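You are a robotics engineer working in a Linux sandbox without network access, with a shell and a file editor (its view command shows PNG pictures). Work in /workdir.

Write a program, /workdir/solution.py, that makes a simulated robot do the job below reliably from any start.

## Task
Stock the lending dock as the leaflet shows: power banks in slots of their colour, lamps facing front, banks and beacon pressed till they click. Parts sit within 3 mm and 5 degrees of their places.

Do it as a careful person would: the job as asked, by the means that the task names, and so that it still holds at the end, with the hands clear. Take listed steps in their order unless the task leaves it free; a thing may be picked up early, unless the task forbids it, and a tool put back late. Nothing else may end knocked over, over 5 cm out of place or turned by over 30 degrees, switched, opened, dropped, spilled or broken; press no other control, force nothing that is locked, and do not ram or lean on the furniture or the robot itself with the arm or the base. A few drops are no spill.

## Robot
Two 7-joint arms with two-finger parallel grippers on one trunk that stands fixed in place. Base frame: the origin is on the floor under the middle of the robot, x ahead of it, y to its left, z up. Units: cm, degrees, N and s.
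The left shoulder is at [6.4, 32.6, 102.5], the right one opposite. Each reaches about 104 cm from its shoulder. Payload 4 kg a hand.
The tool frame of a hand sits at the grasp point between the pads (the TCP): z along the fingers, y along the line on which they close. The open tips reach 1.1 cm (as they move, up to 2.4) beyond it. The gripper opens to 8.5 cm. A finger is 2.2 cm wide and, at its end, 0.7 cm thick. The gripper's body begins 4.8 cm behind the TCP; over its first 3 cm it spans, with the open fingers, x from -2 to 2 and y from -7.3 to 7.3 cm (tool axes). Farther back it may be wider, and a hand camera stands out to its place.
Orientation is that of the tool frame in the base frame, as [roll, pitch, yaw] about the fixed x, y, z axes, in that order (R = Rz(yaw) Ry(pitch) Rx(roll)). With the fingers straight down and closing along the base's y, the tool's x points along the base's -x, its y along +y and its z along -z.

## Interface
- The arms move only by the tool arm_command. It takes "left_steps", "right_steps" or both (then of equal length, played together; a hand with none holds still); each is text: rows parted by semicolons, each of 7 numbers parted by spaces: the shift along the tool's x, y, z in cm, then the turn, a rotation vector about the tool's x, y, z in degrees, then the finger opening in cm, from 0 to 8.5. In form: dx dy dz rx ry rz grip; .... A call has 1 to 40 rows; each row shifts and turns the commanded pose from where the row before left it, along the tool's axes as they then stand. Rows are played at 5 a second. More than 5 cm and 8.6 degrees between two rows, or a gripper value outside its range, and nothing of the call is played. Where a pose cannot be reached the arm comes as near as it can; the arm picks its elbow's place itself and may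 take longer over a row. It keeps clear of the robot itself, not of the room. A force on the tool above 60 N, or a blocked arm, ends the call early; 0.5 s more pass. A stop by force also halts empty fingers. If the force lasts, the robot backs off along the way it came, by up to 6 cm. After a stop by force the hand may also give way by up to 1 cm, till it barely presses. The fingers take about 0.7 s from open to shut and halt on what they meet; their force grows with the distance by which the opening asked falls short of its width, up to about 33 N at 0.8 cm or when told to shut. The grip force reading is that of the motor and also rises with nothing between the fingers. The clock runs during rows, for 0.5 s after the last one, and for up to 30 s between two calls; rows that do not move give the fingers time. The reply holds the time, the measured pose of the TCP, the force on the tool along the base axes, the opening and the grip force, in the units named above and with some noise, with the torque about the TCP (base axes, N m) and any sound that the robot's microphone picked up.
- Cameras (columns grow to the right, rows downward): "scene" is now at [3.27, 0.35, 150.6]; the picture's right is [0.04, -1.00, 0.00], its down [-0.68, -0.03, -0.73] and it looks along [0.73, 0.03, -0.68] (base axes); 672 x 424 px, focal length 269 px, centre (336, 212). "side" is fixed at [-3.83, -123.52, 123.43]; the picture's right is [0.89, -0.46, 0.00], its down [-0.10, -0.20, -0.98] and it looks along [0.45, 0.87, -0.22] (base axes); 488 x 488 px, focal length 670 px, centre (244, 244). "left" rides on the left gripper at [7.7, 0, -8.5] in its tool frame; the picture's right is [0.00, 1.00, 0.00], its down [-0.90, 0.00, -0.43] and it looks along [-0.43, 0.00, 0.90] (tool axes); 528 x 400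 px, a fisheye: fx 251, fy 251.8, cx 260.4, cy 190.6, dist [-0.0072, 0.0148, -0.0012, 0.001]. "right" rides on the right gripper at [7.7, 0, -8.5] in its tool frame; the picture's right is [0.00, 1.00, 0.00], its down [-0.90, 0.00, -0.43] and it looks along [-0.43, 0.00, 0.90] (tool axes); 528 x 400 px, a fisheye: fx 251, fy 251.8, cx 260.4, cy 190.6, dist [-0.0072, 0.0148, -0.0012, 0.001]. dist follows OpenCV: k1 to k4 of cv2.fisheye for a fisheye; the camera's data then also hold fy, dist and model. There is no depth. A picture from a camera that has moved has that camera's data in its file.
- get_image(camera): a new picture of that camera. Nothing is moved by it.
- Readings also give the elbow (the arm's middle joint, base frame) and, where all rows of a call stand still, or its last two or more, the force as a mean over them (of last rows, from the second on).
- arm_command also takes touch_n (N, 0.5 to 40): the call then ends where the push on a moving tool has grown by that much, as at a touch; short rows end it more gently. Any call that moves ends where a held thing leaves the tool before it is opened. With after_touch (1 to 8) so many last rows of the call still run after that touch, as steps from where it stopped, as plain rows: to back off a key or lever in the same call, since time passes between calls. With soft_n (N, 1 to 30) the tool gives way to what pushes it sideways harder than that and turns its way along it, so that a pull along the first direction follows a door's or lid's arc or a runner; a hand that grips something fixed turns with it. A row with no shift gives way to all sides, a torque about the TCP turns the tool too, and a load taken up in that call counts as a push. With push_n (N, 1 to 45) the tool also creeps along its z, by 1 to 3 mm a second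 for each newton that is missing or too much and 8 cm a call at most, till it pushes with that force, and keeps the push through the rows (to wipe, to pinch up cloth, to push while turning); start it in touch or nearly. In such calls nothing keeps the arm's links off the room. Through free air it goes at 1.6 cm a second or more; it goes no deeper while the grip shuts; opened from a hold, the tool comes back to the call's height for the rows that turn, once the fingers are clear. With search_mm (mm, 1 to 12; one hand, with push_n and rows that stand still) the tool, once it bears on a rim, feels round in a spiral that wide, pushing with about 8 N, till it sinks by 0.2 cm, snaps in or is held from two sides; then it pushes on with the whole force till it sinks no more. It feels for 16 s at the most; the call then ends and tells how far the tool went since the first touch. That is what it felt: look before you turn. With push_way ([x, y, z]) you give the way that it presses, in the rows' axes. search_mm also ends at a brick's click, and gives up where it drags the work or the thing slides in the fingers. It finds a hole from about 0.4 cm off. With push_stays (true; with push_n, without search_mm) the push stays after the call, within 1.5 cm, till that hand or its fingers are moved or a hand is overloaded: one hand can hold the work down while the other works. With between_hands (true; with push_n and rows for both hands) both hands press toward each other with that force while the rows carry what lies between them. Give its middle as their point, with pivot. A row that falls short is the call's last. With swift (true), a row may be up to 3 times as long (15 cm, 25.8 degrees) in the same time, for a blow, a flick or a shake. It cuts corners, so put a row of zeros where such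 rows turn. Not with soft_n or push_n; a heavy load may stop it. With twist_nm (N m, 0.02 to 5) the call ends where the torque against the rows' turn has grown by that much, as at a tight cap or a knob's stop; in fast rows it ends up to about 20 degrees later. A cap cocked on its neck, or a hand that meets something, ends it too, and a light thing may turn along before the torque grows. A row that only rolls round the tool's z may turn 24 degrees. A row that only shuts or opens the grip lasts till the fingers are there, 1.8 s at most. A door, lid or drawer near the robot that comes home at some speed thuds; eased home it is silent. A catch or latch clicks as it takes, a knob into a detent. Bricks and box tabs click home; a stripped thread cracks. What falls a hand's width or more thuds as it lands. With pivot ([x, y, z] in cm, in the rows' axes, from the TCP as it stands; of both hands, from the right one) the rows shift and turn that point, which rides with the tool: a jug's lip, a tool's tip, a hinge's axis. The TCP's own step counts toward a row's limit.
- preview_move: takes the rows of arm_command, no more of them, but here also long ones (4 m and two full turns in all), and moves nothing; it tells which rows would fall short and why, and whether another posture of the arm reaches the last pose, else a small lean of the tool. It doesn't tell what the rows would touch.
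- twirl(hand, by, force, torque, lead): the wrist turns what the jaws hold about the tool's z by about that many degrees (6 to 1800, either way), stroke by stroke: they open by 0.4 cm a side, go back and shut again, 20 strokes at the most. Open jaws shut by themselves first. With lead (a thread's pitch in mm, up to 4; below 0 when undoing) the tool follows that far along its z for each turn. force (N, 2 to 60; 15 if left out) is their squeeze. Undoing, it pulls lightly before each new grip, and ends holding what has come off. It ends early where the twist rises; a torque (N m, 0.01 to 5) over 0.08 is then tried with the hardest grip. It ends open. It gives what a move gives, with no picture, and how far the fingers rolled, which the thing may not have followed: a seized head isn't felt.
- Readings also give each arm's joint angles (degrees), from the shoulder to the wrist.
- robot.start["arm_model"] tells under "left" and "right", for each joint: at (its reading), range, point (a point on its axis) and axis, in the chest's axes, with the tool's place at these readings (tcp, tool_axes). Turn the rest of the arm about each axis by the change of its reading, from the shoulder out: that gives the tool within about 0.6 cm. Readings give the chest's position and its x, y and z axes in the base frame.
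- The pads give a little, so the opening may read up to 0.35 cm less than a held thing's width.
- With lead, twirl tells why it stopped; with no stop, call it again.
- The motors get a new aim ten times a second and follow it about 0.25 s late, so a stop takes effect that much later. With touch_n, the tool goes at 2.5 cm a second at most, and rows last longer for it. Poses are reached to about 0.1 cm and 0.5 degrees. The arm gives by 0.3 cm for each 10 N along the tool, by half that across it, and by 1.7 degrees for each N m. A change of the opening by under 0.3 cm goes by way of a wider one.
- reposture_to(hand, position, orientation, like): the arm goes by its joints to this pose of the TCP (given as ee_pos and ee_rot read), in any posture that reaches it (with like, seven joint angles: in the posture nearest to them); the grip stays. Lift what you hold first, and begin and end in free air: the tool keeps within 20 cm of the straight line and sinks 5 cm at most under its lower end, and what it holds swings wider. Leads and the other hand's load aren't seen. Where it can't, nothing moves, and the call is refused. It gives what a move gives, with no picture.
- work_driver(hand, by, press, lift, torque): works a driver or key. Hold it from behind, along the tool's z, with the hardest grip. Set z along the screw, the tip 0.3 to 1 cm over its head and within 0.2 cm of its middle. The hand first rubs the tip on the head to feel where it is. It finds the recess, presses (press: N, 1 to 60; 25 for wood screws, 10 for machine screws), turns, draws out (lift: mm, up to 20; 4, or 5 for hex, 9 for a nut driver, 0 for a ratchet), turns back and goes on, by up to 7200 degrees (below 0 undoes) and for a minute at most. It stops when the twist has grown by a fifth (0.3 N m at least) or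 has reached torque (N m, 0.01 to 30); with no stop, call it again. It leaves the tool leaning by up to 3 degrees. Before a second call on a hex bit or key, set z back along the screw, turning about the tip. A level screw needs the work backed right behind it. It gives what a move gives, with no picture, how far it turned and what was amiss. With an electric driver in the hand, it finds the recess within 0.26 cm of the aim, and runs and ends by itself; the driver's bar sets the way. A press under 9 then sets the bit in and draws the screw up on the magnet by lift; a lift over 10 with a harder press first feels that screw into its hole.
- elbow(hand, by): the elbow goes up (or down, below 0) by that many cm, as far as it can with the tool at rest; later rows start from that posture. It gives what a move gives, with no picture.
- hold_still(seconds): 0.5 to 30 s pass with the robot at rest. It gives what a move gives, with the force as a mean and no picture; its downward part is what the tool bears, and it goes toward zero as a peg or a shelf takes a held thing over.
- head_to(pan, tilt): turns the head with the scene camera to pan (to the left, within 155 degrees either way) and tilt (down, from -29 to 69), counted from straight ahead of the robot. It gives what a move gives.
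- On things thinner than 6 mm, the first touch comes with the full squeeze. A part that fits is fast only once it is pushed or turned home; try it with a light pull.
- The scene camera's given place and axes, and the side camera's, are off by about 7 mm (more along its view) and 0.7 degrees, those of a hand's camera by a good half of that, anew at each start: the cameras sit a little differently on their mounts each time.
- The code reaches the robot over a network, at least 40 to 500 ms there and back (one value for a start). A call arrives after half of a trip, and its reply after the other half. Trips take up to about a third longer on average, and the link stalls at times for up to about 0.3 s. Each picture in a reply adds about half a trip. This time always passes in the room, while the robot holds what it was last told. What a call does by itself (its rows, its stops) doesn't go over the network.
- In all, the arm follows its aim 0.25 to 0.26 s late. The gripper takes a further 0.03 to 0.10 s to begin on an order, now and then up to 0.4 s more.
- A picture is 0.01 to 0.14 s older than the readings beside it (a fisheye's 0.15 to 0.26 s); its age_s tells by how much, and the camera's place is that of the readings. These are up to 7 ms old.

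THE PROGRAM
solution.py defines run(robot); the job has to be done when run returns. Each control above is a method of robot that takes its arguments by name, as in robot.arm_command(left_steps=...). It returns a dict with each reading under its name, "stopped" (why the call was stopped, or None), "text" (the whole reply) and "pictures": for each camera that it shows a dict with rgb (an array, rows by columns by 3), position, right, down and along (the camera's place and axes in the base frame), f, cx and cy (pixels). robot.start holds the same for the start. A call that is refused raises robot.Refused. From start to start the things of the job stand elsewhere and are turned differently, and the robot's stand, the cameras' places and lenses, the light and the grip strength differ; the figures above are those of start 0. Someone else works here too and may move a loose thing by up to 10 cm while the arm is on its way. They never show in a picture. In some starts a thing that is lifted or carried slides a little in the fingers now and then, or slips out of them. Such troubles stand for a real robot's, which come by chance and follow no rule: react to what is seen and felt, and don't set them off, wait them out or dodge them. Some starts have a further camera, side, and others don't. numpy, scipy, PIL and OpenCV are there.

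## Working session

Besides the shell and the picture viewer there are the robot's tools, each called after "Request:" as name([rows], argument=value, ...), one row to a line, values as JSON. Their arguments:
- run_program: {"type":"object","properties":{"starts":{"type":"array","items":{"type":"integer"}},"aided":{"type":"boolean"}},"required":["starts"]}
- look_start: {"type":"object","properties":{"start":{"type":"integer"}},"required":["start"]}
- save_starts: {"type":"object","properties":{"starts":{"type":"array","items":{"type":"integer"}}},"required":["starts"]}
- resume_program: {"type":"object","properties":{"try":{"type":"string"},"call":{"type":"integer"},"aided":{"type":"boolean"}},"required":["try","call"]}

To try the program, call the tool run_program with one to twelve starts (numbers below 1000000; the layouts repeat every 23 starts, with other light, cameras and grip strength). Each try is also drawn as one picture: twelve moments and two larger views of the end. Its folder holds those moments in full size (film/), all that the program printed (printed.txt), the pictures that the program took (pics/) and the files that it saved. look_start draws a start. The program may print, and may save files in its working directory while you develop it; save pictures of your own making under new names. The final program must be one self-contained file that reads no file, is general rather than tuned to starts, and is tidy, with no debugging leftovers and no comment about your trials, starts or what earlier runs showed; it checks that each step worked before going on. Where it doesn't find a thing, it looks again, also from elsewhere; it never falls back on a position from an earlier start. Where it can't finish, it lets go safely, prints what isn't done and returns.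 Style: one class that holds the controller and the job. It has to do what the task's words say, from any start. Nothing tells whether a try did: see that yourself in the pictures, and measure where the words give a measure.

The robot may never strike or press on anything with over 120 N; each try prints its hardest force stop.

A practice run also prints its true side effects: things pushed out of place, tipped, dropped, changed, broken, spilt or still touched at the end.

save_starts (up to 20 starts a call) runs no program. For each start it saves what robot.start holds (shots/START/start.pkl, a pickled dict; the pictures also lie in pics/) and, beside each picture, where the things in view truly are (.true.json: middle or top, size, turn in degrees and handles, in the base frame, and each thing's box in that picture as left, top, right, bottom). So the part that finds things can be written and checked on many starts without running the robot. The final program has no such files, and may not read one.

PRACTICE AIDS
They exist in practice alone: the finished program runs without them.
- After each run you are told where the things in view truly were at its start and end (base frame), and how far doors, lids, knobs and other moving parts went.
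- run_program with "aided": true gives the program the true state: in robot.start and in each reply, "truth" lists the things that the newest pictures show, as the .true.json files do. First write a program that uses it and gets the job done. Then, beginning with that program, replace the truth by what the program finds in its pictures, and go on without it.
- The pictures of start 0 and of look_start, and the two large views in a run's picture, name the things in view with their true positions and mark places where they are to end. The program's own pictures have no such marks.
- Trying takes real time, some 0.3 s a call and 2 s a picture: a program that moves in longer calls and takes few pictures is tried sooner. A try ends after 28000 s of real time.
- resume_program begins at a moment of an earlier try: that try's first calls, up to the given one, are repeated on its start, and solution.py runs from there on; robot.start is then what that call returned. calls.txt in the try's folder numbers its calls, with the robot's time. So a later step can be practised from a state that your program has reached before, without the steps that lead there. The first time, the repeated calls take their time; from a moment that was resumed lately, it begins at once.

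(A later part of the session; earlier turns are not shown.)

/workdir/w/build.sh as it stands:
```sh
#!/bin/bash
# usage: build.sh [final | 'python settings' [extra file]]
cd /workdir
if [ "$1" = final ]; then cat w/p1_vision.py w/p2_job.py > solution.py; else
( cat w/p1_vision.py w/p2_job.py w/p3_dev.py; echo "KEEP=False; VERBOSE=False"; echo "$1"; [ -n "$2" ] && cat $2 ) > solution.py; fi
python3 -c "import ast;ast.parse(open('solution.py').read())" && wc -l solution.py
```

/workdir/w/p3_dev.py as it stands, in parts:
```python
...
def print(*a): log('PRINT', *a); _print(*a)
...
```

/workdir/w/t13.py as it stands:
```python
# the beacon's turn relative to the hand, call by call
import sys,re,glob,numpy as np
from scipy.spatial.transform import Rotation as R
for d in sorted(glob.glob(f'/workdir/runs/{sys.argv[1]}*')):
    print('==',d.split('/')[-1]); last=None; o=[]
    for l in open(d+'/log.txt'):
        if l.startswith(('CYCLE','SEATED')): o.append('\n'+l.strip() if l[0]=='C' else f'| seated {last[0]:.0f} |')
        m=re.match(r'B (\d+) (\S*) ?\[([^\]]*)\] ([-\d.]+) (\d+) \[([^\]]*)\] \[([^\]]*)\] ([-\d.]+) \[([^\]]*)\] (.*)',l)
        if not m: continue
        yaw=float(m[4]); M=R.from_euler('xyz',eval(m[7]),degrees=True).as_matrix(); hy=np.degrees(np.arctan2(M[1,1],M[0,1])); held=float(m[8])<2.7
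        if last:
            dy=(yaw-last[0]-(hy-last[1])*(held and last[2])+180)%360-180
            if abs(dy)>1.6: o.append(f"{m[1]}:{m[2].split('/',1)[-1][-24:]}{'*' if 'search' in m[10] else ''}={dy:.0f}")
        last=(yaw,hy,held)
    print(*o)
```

Request:
run_program(starts=[4610,4605,251,207], aided=true)

```text
start 4610: the program ran to its end; ended at 1232 s after 611 calls; force stops 0; side effects: none; picture: runs/040_start4610/film.png
truly, at the start (base frame, cm): dock sign middle [59.6, 25.1, 80.3], turned -99.0 degrees; red power bank middle [64.4, -25.8, 80.2], turned -69.0 degrees; teal power bank middle [53.8, 26.0, 80.2], turned -99.0 degrees; yellow power bank middle [42.5, 27.8, 80.2], turned 81.0 degrees; yellow power bank middle [69.6, -23.8, 80.2], turned -69.0 degrees; red power bank middle [48.1, 26.9, 80.2], turned -99.0 degrees; teal power bank middle [59.1, -27.9, 80.2], turned 111.0 degrees; ready beacon middle [53.5, -30.1, 78.5], turned -69.0 degrees; returns rack middle [50.9, 26.5, 75.6], turned -99.0 degrees; lending dock middle [55.5, 0.0, 77.5], turned -90.0 degrees
truly, at the end (base frame, cm): dock sign middle [59.6, 25.1, 80.3], turned -99.0 degrees; red power bank middle [64.4, -25.9, 80.2], turned -68.0 degrees; teal power bank middle [53.8, 26.0, 80.2], turned -99.0 degrees; yellow power bank middle [42.5, 27.8, 80.2], turned 81.0 degrees; yellow power bank middle [69.6, -23.8, 80.2], turned -68.0 degrees; red power bank middle [48.1, 26.9, 80.2], turned -99.0 degrees; teal power bank middle [59.2, -28.1, 80.2], turned 112.0 degrees; ready beacon middle [53.7, -30.4, 78.5], turned -66.0 degrees; returns rack middle [50.9, 26.5, 75.6], turned -99.0 degrees; returns rack middle [61.8, -27.1, 75.6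], turned -68.0 degrees

start 4605: the program ran to its end; ended at 1231 s after 655 calls; force stops 0; side effects: none; picture: runs/040_start4605/film.png
truly, at the start (base frame, cm): dock sign middle [63.2, 22.5, 80.3], turned -67.0 degrees; red power bank middle [60.8, -33.0, 80.2], turned -98.0 degrees; teal power bank middle [57.7, 20.2, 80.2], turned -67.0 degrees; yellow power bank middle [47.2, 15.8, 80.2], turned 113.0 degrees; yellow power bank middle [66.3, -33.8, 80.2], turned -98.0 degrees; red power bank middle [52.5, 18.0, 80.2], turned -67.0 degrees; teal power bank middle [55.1, -32.1, 80.2], turned 82.0 degrees; ready beacon middle [49.2, -31.3, 78.5], turned -98.0 degrees; returns rack middle [55.1, 19.1, 75.6], turned -67.0 degrees; lending dock middle [60.5, -10.0, 77.5], turned -90.0 degrees; returns rack middle [57.9, -32.5, 75.6], turned -98.0 degrees
truly, at the end (base frame, cm): dock sign middle [63.2, 22.5, 80.3], turned -67.0 degrees; red power bank middle [60.6, -33.0, 80.2], turned -98.0 degrees; teal power bank middle [57.7, 20.2, 80.2], turned -67.0 degrees; yellow power bank middle [47.2, 15.8, 80.2], turned 113.0 degrees; yellow power bank middle [66.2, -33.8, 80.2], turned -97.0 degrees; red power bank middle [52.5, 18.0, 80.2], turned -67.0 degrees; teal power bank middle [55.0, -32.3, 80.2], turned 82.0 degrees; ready beacon middle [49.1, -31.4, 78.5], turned -99.0 degrees; returns rack middle [57.7, -32.7, 75.6], turned -98.0 degrees; returns rack middle [55.1, 19.1, 75.6], turned -67.0 degrees

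start 251: the program ran to its end; ended at 1285 s after 631 calls; force stops 0; side effects: none; picture: runs/040_start251/film.png
truly, at the start (base frame, cm): dock sign middle [71.5, 20.2, 80.3], turned -63.0 degrees; red power bank middle [71.5, -35.7, 80.2], turned -60.0 degrees; teal power bank middle [66.3, 17.5, 80.2], turned -63.0 degrees; yellow power bank middle [56.1, 12.3, 80.2], turned 117.0 degrees; yellow power bank middle [76.3, -32.9, 80.2], turned -60.0 degrees; red power bank middle [61.2, 14.9, 80.2], turned -63.0 degrees; teal power bank middle [66.6, -38.6, 80.2], turned 120.0 degrees; ready beacon middle [61.4, -41.6, 78.5], turned -60.0 degrees; returns rack middle [69.0, -37.2, 75.6], turned -60.0 degrees; lending dock middle [70.5, -10.0, 77.5], turned -90.0 degrees
truly, at the end (base frame, cm): dock sign middle [71.5, 20.2, 80.3], turned -63.0 degrees; red power bank middle [71.1, -36.0, 80.2], turned -60.0 degrees; teal power bank middle [66.3, 17.5, 80.2], turned -63.0 degrees; yellow power bank middle [56.1, 12.3, 80.2], turned 117.0 degrees; yellow power bank middle [75.9, -33.2, 80.2], turned -60.0 degrees; red power bank middle [61.2, 14.9, 80.2], turned -63.0 degrees; teal power bank middle [66.1, -38.8, 80.2], turned 120.0 degrees; ready beacon middle [62.3, -41.7, 79.9], turned -59.0 degrees; returns rack middle [68.5, -37.5, 75.6], turned -60.0 degrees; returns rack middle [63.7, 16.1, 75.6], turned -63.0 degrees

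start 207: the program ran to its end; ended at 372 s after 155 calls; force stops 0; side effects: none; picture: runs/040_start207/film.png
truly, at the start (base frame, cm): dock sign middle [72.3, 32.5, 80.3], turned -97.0 degrees; red power bank middle [72.2, -20.8, 80.2], turned -83.0 degrees; teal power bank middle [66.5, 33.2, 80.2], turned -97.0 degrees; yellow power bank middle [55.1, 34.6, 80.2], turned 83.0 degrees; yellow power bank middle [77.8, -20.1, 80.2], turned -83.0 degrees; red power bank middle [60.8, 33.9, 80.2], turned -97.0 degrees; teal power bank middle [66.5, -21.5, 80.2], turned 97.0 degrees; ready beacon middle [60.6, -22.2, 78.5], turned -83.0 degrees; returns rack middle [63.6, 33.6, 75.6], turned -97.0 degrees; returns rack middle [69.3, -21.1, 75.6], turned -83.0 degrees; lending dock middle [65.5, 5.0, 77.5], turned -90.0 degrees
truly, at the end (base frame, cm): dock sign middle [72.3, 32.5, 80.3], turned -97.0 degrees; red power bank middle [72.0, -20.8, 80.2], turned -83.0 degrees; teal power bank middle [66.5, 33.2, 80.2], turned -97.0 degrees; yellow power bank middle [55.1, 34.6, 80.2], turned 83.0 degrees; yellow power bank middle [77.6, -20.1, 80.2], turned -83.0 degrees; red power bank middle [60.8, 33.9, 80.2], turned -97.0 degrees; teal power bank middle [66.4, -21.6, 80.2], turned 97.0 degrees; ready beacon middle [68.9, -14.6, 76.7], turned 109.0 degrees; lending dock middle [65.5, 5.0, 77.5], turned -90.0 degrees; returns rack middle [69.1, -21.2, 75.6], turned -83.0 degrees; leaflet middle [96.6, 17.7, 87.3], turned -105.0 degrees; returns rack middle [63.6, 33.6, 75.6], turned -97.0 degrees
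2 it is not in the fingers
```

```bash
cd /workdir; w/build.sh final; python3 w/t13.py 040_ | tr '\n' ' ' | sed 's/CYCLE [0-9]* //g; s/| seated//g; s/ | */ /g; s/==/\n==/g' | cut -c1-400
```

```text
1340 solution.py

== 040_start207   -90 -91 155:line_up/travel=-160 
== 040_start251   -90 -89 -90 -90 -90 -90 -91 -90 -90 480:back=2   -88 -89 -90 
== 040_start4605   -90 -90 -91 -92 -92 298:travel=2   -91 -90 -91 -91 -91 -90 -91 
== 040_start4610   -90 -90 -91 -91 -90 -90 -91 -89 -90 -90 -90 -91 601:back=3 
```

```bash
cd /workdir; w/build.sh final; awk 'length>120 {print FNR": "length}' solution.py; grep -nE "open\(|pickle|truth|DEVELOP|log\(" solution.py; python3 -c "import solution; print('imports')"; md5sum solution.py; cp solution.py w/final_041.py; diff w/final_036.py solution.py; ls runs | tail -2
```

```text
1340 solution.py
imports
7661a76928f1ff1b07f5ea4d7783f539  solution.py
173a174
>     The holds are turned about z by `skew`: the twenty-sided beacon rolls in the fingers unless held by its flats.
175c176
<     holds, marks = [], []
---
>     holds, marks, skew = [], [], 0
199c200
<         stands, boxes = 4.5, [box((0, 0, .7), (2.5, 2.5, 4)), box((0, 0, -2), (1, 1, 1.4))]
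---
>         stands, boxes, skew = 4.5, [box((0, 0, .7), (2.5, 2.5, 4)), box((0, 0, -2), (1, 1, 1.4))], 9
213c214
<     return Record(name=name, stands=stands, boxes=np.array(boxes), patches=patches, holds=holds, marks=marks,
---
>     return Record(name=name, stands=stands, boxes=np.array(boxes), patches=patches, holds=holds, marks=marks, skew=skew,
262c263,264
<         families.append((poses[area > .4], np.full(np.sum(area > .4), width), costs[area > .4]))
---
>         poses = frame(R=turn('z', part.skew)) @ poses[area > .4]
>         families.append((poses, np.full(len(poses), width), costs[area > .4]))
040_start4605
040_start4610
```

Request:
run_program(starts=[4612,4613,4614,4615,4616,4617,4618,4619,4620,4621,4622])

```text
start 4612: the program ran to its end; ended at 623 s after 290 calls; force stops 0; side effects: none; picture: runs/041_start4612/film.png
truly, at the start (base frame, cm): dock sign middle [61.6, 22.4, 80.3], turned -98.0 degrees; red power bank middle [61.6, -27.9, 80.2], turned -55.0 degrees; teal power bank middle [55.8, 23.2, 80.2], turned -98.0 degrees; yellow power bank middle [44.5, 24.7, 80.2], turned 82.0 degrees; yellow power bank middle [66.2, -24.7, 80.2], turned -55.0 degrees; red power bank middle [50.1, 23.9, 80.2], turned -98.0 degrees; teal power bank middle [56.9, -31.1, 80.2], turned 125.0 degrees; ready beacon middle [51.9, -34.5, 78.5], turned -55.0 degrees; returns rack middle [52.9, 23.6, 75.6], turned -98.0 degrees; returns rack middle [59.2, -29.5, 75.6], turned -55.0 degrees; lending dock middle [60.5, 0.0, 77.5], turned -90.0 degrees
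truly, at the end (base frame, cm): dock sign middle [66.3, 1.9, 84.2], turned -90.0 degrees; red power bank middle [60.7, 0.0, 80.8], turned -90.0 degrees; teal power bank middle [55.3, 0.0, 80.8], turned -90.0 degrees; yellow power bank middle [60.7, 8.0, 80.8], turned -90.0 degrees; yellow power bank middle [55.3, -8.0, 80.8], turned -90.0 degrees; red power bank middle [55.3, 8.0, 80.8], turned -90.0 degrees; teal power bank middle [60.7, -8.0, 80.8], turned -90.0 degrees; ready beacon middle [66.3, -9.5, 82.3], turned -89.0 degrees; returns rack middle [59.2, -29.5, 75.6], turned -55.0 degrees; returns rack middle [52.8, 23.6, 75.6], turned -98.0 degrees
sign: it is not to be seen in its seat
The dock is stocked.

start 4613: the program ran to its end; ended at 691 s after 326 calls; force stops 0; side effects: none; picture: runs/041_start4613/film.png
truly, at the start (base frame, cm): dock sign middle [60.7, 28.3, 80.3], turned -91.0 degrees; red power bank middle [54.6, -23.0, 80.2], turned -78.0 degrees; teal power bank middle [54.8, 28.5, 80.2], turned -91.0 degrees; yellow power bank middle [43.4, 28.8, 80.2], turned 89.0 degrees; yellow power bank middle [60.1, -21.8, 80.2], turned -78.0 degrees; red power bank middle [49.1, 28.6, 80.2], turned -91.0 degrees; teal power bank middle [49.0, -24.1, 80.2], turned 102.0 degrees; ready beacon middle [43.1, -25.4, 78.5], turned -78.0 degrees; returns rack middle [51.8, -23.6, 75.6], turned -78.0 degrees; lending dock middle [55.5, 0.0, 77.5], turned -90.0 degrees; returns rack middle [51.9, 28.5, 75.6], turned -91.0 degrees
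truly, at the end (base frame, cm): dock sign middle [61.3, 2.0, 84.2], turned -90.0 degrees; red power bank middle [55.7, 0.0, 80.8], turned -90.0 degrees; teal power bank middle [50.3, 0.0, 80.8], turned -90.0 degrees; yellow power bank middle [55.7, 8.0, 80.8], turned -90.0 degrees; yellow power bank middle [50.3, -8.0, 80.8], turned -90.0 degrees; red power bank middle [50.3, 8.0, 80.8], turned -90.0 degrees; teal power bank middle [55.7, -8.0, 80.8], turned -90.0 degrees; ready beacon middle [61.3, -9.5, 82.3], turned -90.0 degrees; returns rack middle [51.9, 28.5, 75.6], turned -91.0 degrees; returns rack middle [51.8, -23.6, 75.6], turned -78.0 degrees
teal: it is not in the fingers
The dock is stocked.

start 4614: the program ran to its end; ended at 489 s after 245 calls; force stops 0; side effects: none; picture: runs/041_start4614/film.png
truly, at the start (base frame, cm): dock sign middle [73.4, 18.3, 80.3], turned -121.0 degrees; red power bank middle [74.0, -34.0, 80.2], turned -121.0 degrees; teal power bank middle [68.4, 21.3, 80.2], turned -121.0 degrees; yellow power bank middle [58.6, 27.2, 80.2], turned 59.0 degrees; yellow power bank middle [78.8, -36.9, 80.2], turned -121.0 degrees; red power bank middle [63.5, 24.3, 80.2], turned -121.0 degrees; teal power bank middle [69.2, -31.1, 80.2], turned 59.0 degrees; ready beacon middle [64.0, -28.0, 78.5], turned -121.0 degrees; lending dock middle [65.5, -5.0, 77.5], turned -90.0 degrees; returns rack middle [65.9, 22.8, 75.6], turned -121.0 degrees
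truly, at the end (base frame, cm): dock sign middle [71.5, -3.0, 84.2], turned -90.0 degrees; red power bank middle [65.7, -5.0, 80.8], turned -90.0 degrees; teal power bank middle [60.3, -5.0, 80.8], turned -90.0 degrees; yellow power bank middle [65.7, 3.0, 80.8], turned -90.0 degrees; yellow power bank middle [60.3, -13.0, 80.8], turned -90.0 degrees; red power bank middle [60.3, 3.0, 80.8], turned -90.0 degrees; teal power bank middle [65.7, -13.0, 80.8], turned -90.0 degrees; ready beacon middle [71.3, -14.5, 82.3], turned -91.0 degrees; returns rack middle [71.6, -32.6, 75.6], turned -121.0 degrees; returns rack middle [65.9, 22.8, 75.6], turned -121.0 degrees
The dock is stocked.

start 4615: the program ran to its end; ended at 500 s after 244 calls; force stops 0; side effects: none; picture: runs/041_start4615/film.png
truly, at the start (base frame, cm): dock sign middle [67.1, 13.1, 80.3], turned -105.0 degrees; red power bank middle [63.0, -32.0, 80.2], turned -97.0 degrees; teal power bank middle [61.4, 14.6, 80.2], turned -105.0 degrees; yellow power bank middle [50.4, 17.5, 80.2], turned 75.0 degrees; yellow power bank middle [68.6, -32.7, 80.2], turned -97.0 degrees; red power bank middle [55.9, 16.1, 80.2], turned -105.0 degrees; teal power bank middle [57.4, -31.4, 80.2], turned 83.0 degrees; ready beacon middle [51.4, -30.7, 78.5], turned -97.0 degrees; returns rack middle [58.6, 15.4, 75.6], turned -105.0 degrees; lending dock middle [60.5, -10.0, 77.5], turned -90.0 degrees; returns rack middle [60.1, -31.7, 75.6], turned -97.0 degrees; leaflet middle [87.6, 3.5, 87.3], turned -82.0 degrees
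truly, at the end (base frame, cm): dock sign middle [66.5, -8.0, 84.2], turned -90.0 degrees; red power bank middle [60.7, -10.0, 80.8], turned -90.0 degrees; teal power bank middle [55.3, -10.0, 80.8], turned -90.0 degrees; yellow power bank middle [60.7, -2.0, 80.8], turned -90.0 degrees; yellow power bank middle [55.3, -18.0, 80.8], turned -90.0 degrees; red power bank middle [55.3, -2.0, 80.8], turned -90.0 degrees; teal power bank middle [60.7, -18.0, 80.8], turned -90.0 degrees; ready beacon middle [66.3, -19.5, 82.3], turned -90.0 degrees; returns rack middle [60.1, -31.7, 75.6], turned -97.0 degrees; returns rack middle [58.6, 15.4, 75.6], turned -105.0 degrees
The dock is stocked.

start 4616: the program ran to its end; ended at 503 s after 238 calls; force stops 0; side effects: none; picture: runs/041_start4616/film.png
truly, at the start (base frame, cm): dock sign middle [73.6, 22.1, 80.3], turned -93.0 degrees; red power bank middle [66.8, -28.5, 80.2], turned -61.0 degrees; teal power bank middle [67.7, 22.4, 80.2], turned -93.0 degrees; yellow power bank middle [56.3, 23.1, 80.2], turned 87.0 degrees; yellow power bank middle [71.8, -25.8, 80.2], turned -61.0 degrees; red power bank middle [62.0, 22.8, 80.2], turned -93.0 degrees; teal power bank middle [61.8, -31.2, 80.2], turned 119.0 degrees; ready beacon middle [56.6, -34.1, 78.5], turned -61.0 degrees; returns rack middle [64.3, -29.9, 75.6], turned -61.0 degrees; lending dock middle [60.5, -5.0, 77.5], turned -90.0 degrees; returns rack middle [64.8, 22.6, 75.6], turned -93.0 degrees
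truly, at the end (base frame, cm): dock sign middle [66.5, -3.0, 84.2], turned -90.0 degrees; red power bank middle [60.7, -5.0, 80.8], turned -90.0 degrees; teal power bank middle [55.3, -5.0, 80.8], turned -90.0 degrees; yellow power bank middle [60.7, 3.0, 80.8], turned -90.0 degrees; yellow power bank middle [55.3, -13.0, 80.8], turned -90.0 degrees; red power bank middle [55.3, 3.0, 80.8], turned -90.0 degrees; teal power bank middle [60.7, -13.0, 80.8], turned -90.0 degrees; ready beacon middle [66.3, -14.5, 82.3], turned -90.0 degrees; returns rack middle [64.3, -29.9, 75.6], turned -62.0 degrees; returns rack middle [64.8, 22.6, 75.6], turned -93.0 degrees
The dock is stocked.

start 4617: the program ran to its end; ended at 610 s after 279 calls; force stops 0; side effects: none; picture: runs/041_start4617/film.png
truly, at the start (base frame, cm): dock sign middle [60.0, 34.2, 80.3], turned -88.0 degrees; red power bank middle [71.2, -16.7, 80.2], turned -96.0 degrees; teal power bank middle [54.1, 34.0, 80.2], turned -88.0 degrees; yellow power bank middle [42.7, 33.6, 80.2], turned 92.0 degrees; yellow power bank middle [76.8, -17.3, 80.2], turned -96.0 degrees; red power bank middle [48.4, 33.8, 80.2], turned -88.0 degrees; teal power bank middle [65.6, -16.1, 80.2], turned 84.0 degrees; ready beacon middle [59.6, -15.5, 78.5], turned -96.0 degrees; returns rack middle [51.2, 33.9, 75.6], turned -88.0 degrees; returns rack middle [68.4, -16.4, 75.6], turned -96.0 degrees; lending dock middle [60.5, 10.0, 77.5], turned -90.0 degrees
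truly, at the end (base frame, cm): dock sign middle [66.5, 12.0, 84.2], turned -90.0 degrees; red power bank middle [60.7, 10.0, 80.8], turned -90.0 degrees; teal power bank middle [55.3, 10.0, 80.8], turned -90.0 degrees; yellow power bank middle [60.7, 18.0, 80.8], turned -90.0 degrees; yellow power bank middle [55.3, 2.0, 80.8], turned -90.0 degrees; red power bank middle [55.3, 18.0, 80.8], turned -90.0 degrees; teal power bank middle [60.7, 2.0, 80.8], turned -90.0 degrees; ready beacon middle [66.3, 0.5, 82.3], turned -91.0 degrees; returns rack middle [51.2, 33.9, 75.6], turned -88.0 degrees
yellow: it is not where it was
The dock is stocked.

start 4618: the program ran to its end; ended at 594 s after 268 calls; force stops 0; side effects: none; picture: runs/041_start4618/film.png
truly, at the start (base frame, cm): dock sign middle [74.9, 35.2, 80.3], turned -76.0 degrees; red power bank middle [66.2, -10.6, 80.2], turned -94.0 degrees; teal power bank middle [69.2, 33.8, 80.2], turned -76.0 degrees; yellow power bank middle [58.1, 31.0, 80.2], turned 104.0 degrees; yellow power bank middle [71.8, -11.0, 80.2], turned -94.0 degrees; red power bank middle [63.7, 32.4, 80.2], turned -76.0 degrees; teal power bank middle [60.6, -10.1, 80.2], turned 86.0 degrees; ready beacon middle [54.6, -9.7, 78.5], turned -94.0 degrees; returns rack middle [63.4, -10.4, 75.6], turned -94.0 degrees; returns rack middle [66.4, 33.1, 75.6], turned -76.0 degrees; lending dock middle [70.5, 10.0, 77.5], turned -90.0 degrees
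truly, at the end (base frame, cm): dock sign middle [76.5, 12.0, 84.2], turned -90.0 degrees; red power bank middle [70.7, 10.0, 80.8], turned -90.0 degrees; teal power bank middle [65.3, 10.0, 80.8], turned -90.0 degrees; yellow power bank middle [70.7, 18.0, 80.8], turned -90.0 degrees; yellow power bank middle [65.3, 2.0, 80.8], turned -90.0 degrees; red power bank middle [65.3, 18.0, 80.8], turned -90.0 degrees; teal power bank middle [70.7, 2.0, 80.8], turned -90.0 degrees; ready beacon middle [76.3, 0.5, 82.3], turned -90.0 degrees; returns rack middle [66.4, 33.1, 75.6], turned -76.0 degrees
The dock is stocked.

start 4619: the program ran to its end; ended at 559 s after 288 calls; force stops 0; side effects: none; picture: runs/041_start4619/film.png
truly, at the start (base frame, cm): dock sign middle [77.0, 30.9, 80.3], turned -106.0 degrees; red power bank middle [63.6, -18.8, 80.2], turned -81.0 degrees; teal power bank middle [71.3, 32.5, 80.2], turned -106.0 degrees; yellow power bank middle [60.4, 35.6, 80.2], turned 74.0 degrees; yellow power bank middle [69.1, -17.9, 80.2], turned -81.0 degrees; red power bank middle [65.8, 34.0, 80.2], turned -106.0 degrees; teal power bank middle [57.9, -19.7, 80.2], turned 99.0 degrees; ready beacon middle [52.0, -20.6, 78.5], turned -81.0 degrees; returns rack middle [60.7, -19.2, 75.6], turned -81.0 degrees; lending dock middle [60.5, 5.0, 77.5], turned -90.0 degrees
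truly, at the end (base frame, cm): dock sign middle [66.6, 7.0, 84.2], turned -90.0 degrees; red power bank middle [60.7, 5.0, 80.8], turned -90.0 degrees; teal power bank middle [55.3, 5.0, 80.8], turned -90.0 degrees; yellow power bank middle [60.7, 13.0, 80.8], turned -90.0 degrees; yellow power bank middle [55.3, -3.0, 80.8], turned -90.0 degrees; red power bank middle [55.3, 13.0, 80.8], turned -90.0 degrees; teal power bank middle [60.7, -3.0, 80.8], turned -90.0 degrees; ready beacon middle [66.3, -4.5, 82.3], turned -91.0 degrees; returns rack middle [68.5, 33.3, 75.6], turned -106.0 degrees; returns rack middle [60.7, -19.2, 75.6], turned -81.0 degrees
The dock is stocked.

start 4620: the program ran to its end; ended at 459 s after 238 calls; force stops 0; side effects: none; picture: runs/041_start4620/film.png
truly, at the start (base frame, cm): dock sign middle [69.3, 18.1, 80.3], turned -65.0 degrees; red power bank middle [62.2, -30.9, 80.2], turned -93.0 degrees; teal power bank middle [64.0, 15.6, 80.2], turned -65.0 degrees; yellow power bank middle [53.7, 10.7, 80.2], turned 115.0 degrees; yellow power bank middle [67.8, -31.1, 80.2], turned -93.0 degrees; red power bank middle [58.8, 13.2, 80.2], turned -65.0 degrees; teal power bank middle [56.5, -30.6, 80.2], turned 87.0 degrees; ready beacon middle [50.5, -30.3, 78.5], turned -93.0 degrees; returns rack middle [61.4, 14.4, 75.6], turned -65.0 degrees; lending dock middle [55.5, -10.0, 77.5], turned -90.0 degrees; returns rack middle [59.3, -30.7, 75.6], turned -93.0 degrees
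truly, at the end (base frame, cm): dock sign middle [61.5, -8.0, 84.2], turned -90.0 degrees; red power bank middle [55.7, -10.0, 80.8], turned -90.0 degrees; teal power bank middle [50.3, -10.0, 80.8], turned -90.0 degrees; yellow power bank middle [55.7, -2.0, 80.8], turned -90.0 degrees; yellow power bank middle [50.3, -18.0, 80.8], turned -90.0 degrees; red power bank middle [50.3, -2.0, 80.8], turned -90.0 degrees; teal power bank middle [55.7, -18.0, 80.8], turned -90.0 degrees; ready beacon middle [61.3, -19.5, 82.3], turned -92.0 degrees; returns rack middle [59.3, -30.7, 75.6], turned -93.0 degrees; lending dock middle [55.5, -10.0, 77.5], turned -90.0 degrees; returns rack middle [61.4, 14.4, 75.6], turned -65.0 degrees
The dock is stocked.

start 4621: the program ran to its end; ended at 595 s after 287 calls; force stops 0; side effects: none; picture: runs/041_start4621/film.png
truly, at the start (base frame, cm): dock sign middle [71.5, 20.2, 80.3], turned -63.0 degrees; red power bank middle [71.5, -35.7, 80.2], turned -60.0 degrees; teal power bank middle [66.2, 17.5, 80.2], turned -63.0 degrees; yellow power bank middle [56.1, 12.3, 80.2], turned 117.0 degrees; yellow power bank middle [76.4, -32.9, 80.2], turned -60.0 degrees; red power bank middle [61.2, 14.9, 80.2], turned -63.0 degrees; teal power bank middle [66.6, -38.6, 80.2], turned 120.0 degrees; ready beacon middle [61.4, -41.6, 78.5], turned -60.0 degrees; returns rack middle [63.7, 16.2, 75.6], turned -63.0 degrees; returns rack middle [69.0, -37.2, 75.6], turned -60.0 degrees; lending dock middle [70.5, -10.0, 77.5], turned -90.0 degrees
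truly, at the end (base frame, cm): dock sign middle [76.3, -8.0, 84.2], turned -90.0 degrees; red power bank middle [70.7, -10.0, 80.8], turned -90.0 degrees; teal power bank middle [65.3, -10.0, 80.8], turned -90.0 degrees; yellow power bank middle [70.7, -2.0, 80.8], turned -90.0 degrees; yellow power bank middle [65.3, -18.0, 80.8], turned -90.0 degrees; red power bank middle [65.3, -2.0, 80.8], turned -90.0 degrees; teal power bank middle [70.7, -18.0, 80.8], turned -90.0 degrees; ready beacon middle [76.3, -19.5, 82.3], turned -90.0 degrees; returns rack middle [69.0, -37.2, 75.6], turned -60.0 degrees; returns rack middle [63.7, 16.2, 75.6], turned -63.0 degrees
sign: it is not to be seen in its seat
The dock is stocked.

start 4622: the program ran to its end; ended at 481 s after 241 calls; force stops 0; side effects: none; picture: runs/041_start4622/film.png
truly, at the start (base frame, cm): dock sign middle [70.7, 35.6, 80.3], turned -63.0 degrees; red power bank middle [56.6, -25.4, 80.2], turned -127.0 degrees; teal power bank middle [65.5, 33.0, 80.2], turned -63.0 degrees; yellow power bank middle [55.3, 27.9, 80.2], turned 117.0 degrees; yellow power bank middle [61.1, -28.9, 80.2], turned -127.0 degrees; red power bank middle [60.4, 30.4, 80.2], turned -63.0 degrees; teal power bank middle [52.1, -22.0, 80.2], turned 53.0 degrees; ready beacon middle [47.4, -18.3, 78.5], turned -127.0 degrees; returns rack middle [54.3, -23.7, 75.6], turned -127.0 degrees; returns rack middle [62.9, 31.7, 75.6], turned -63.0 degrees; lending dock middle [55.5, 5.0, 77.5], turned -90.0 degrees
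truly, at the end (base frame, cm): dock sign middle [61.5, 6.9, 84.2], turned -90.0 degrees; red power bank middle [55.7, 5.0, 80.8], turned -90.0 degrees; teal power bank middle [50.3, 5.0, 80.8], turned -90.0 degrees; yellow power bank middle [55.7, 13.0, 80.8], turned -90.0 degrees; yellow power bank middle [50.3, -3.0, 80.8], turned -90.0 degrees; red power bank middle [50.3, 13.0, 80.8], turned -90.0 degrees; teal power bank middle [55.7, -3.0, 80.8], turned -90.0 degrees; ready beacon middle [61.3, -4.5, 82.3], turned -91.0 degrees; returns rack middle [54.3, -23.7, 75.6], turned -127.0 degrees; returns rack middle [62.9, 31.7, 75.6], turned -64.0 degrees
The dock is stocked.
```

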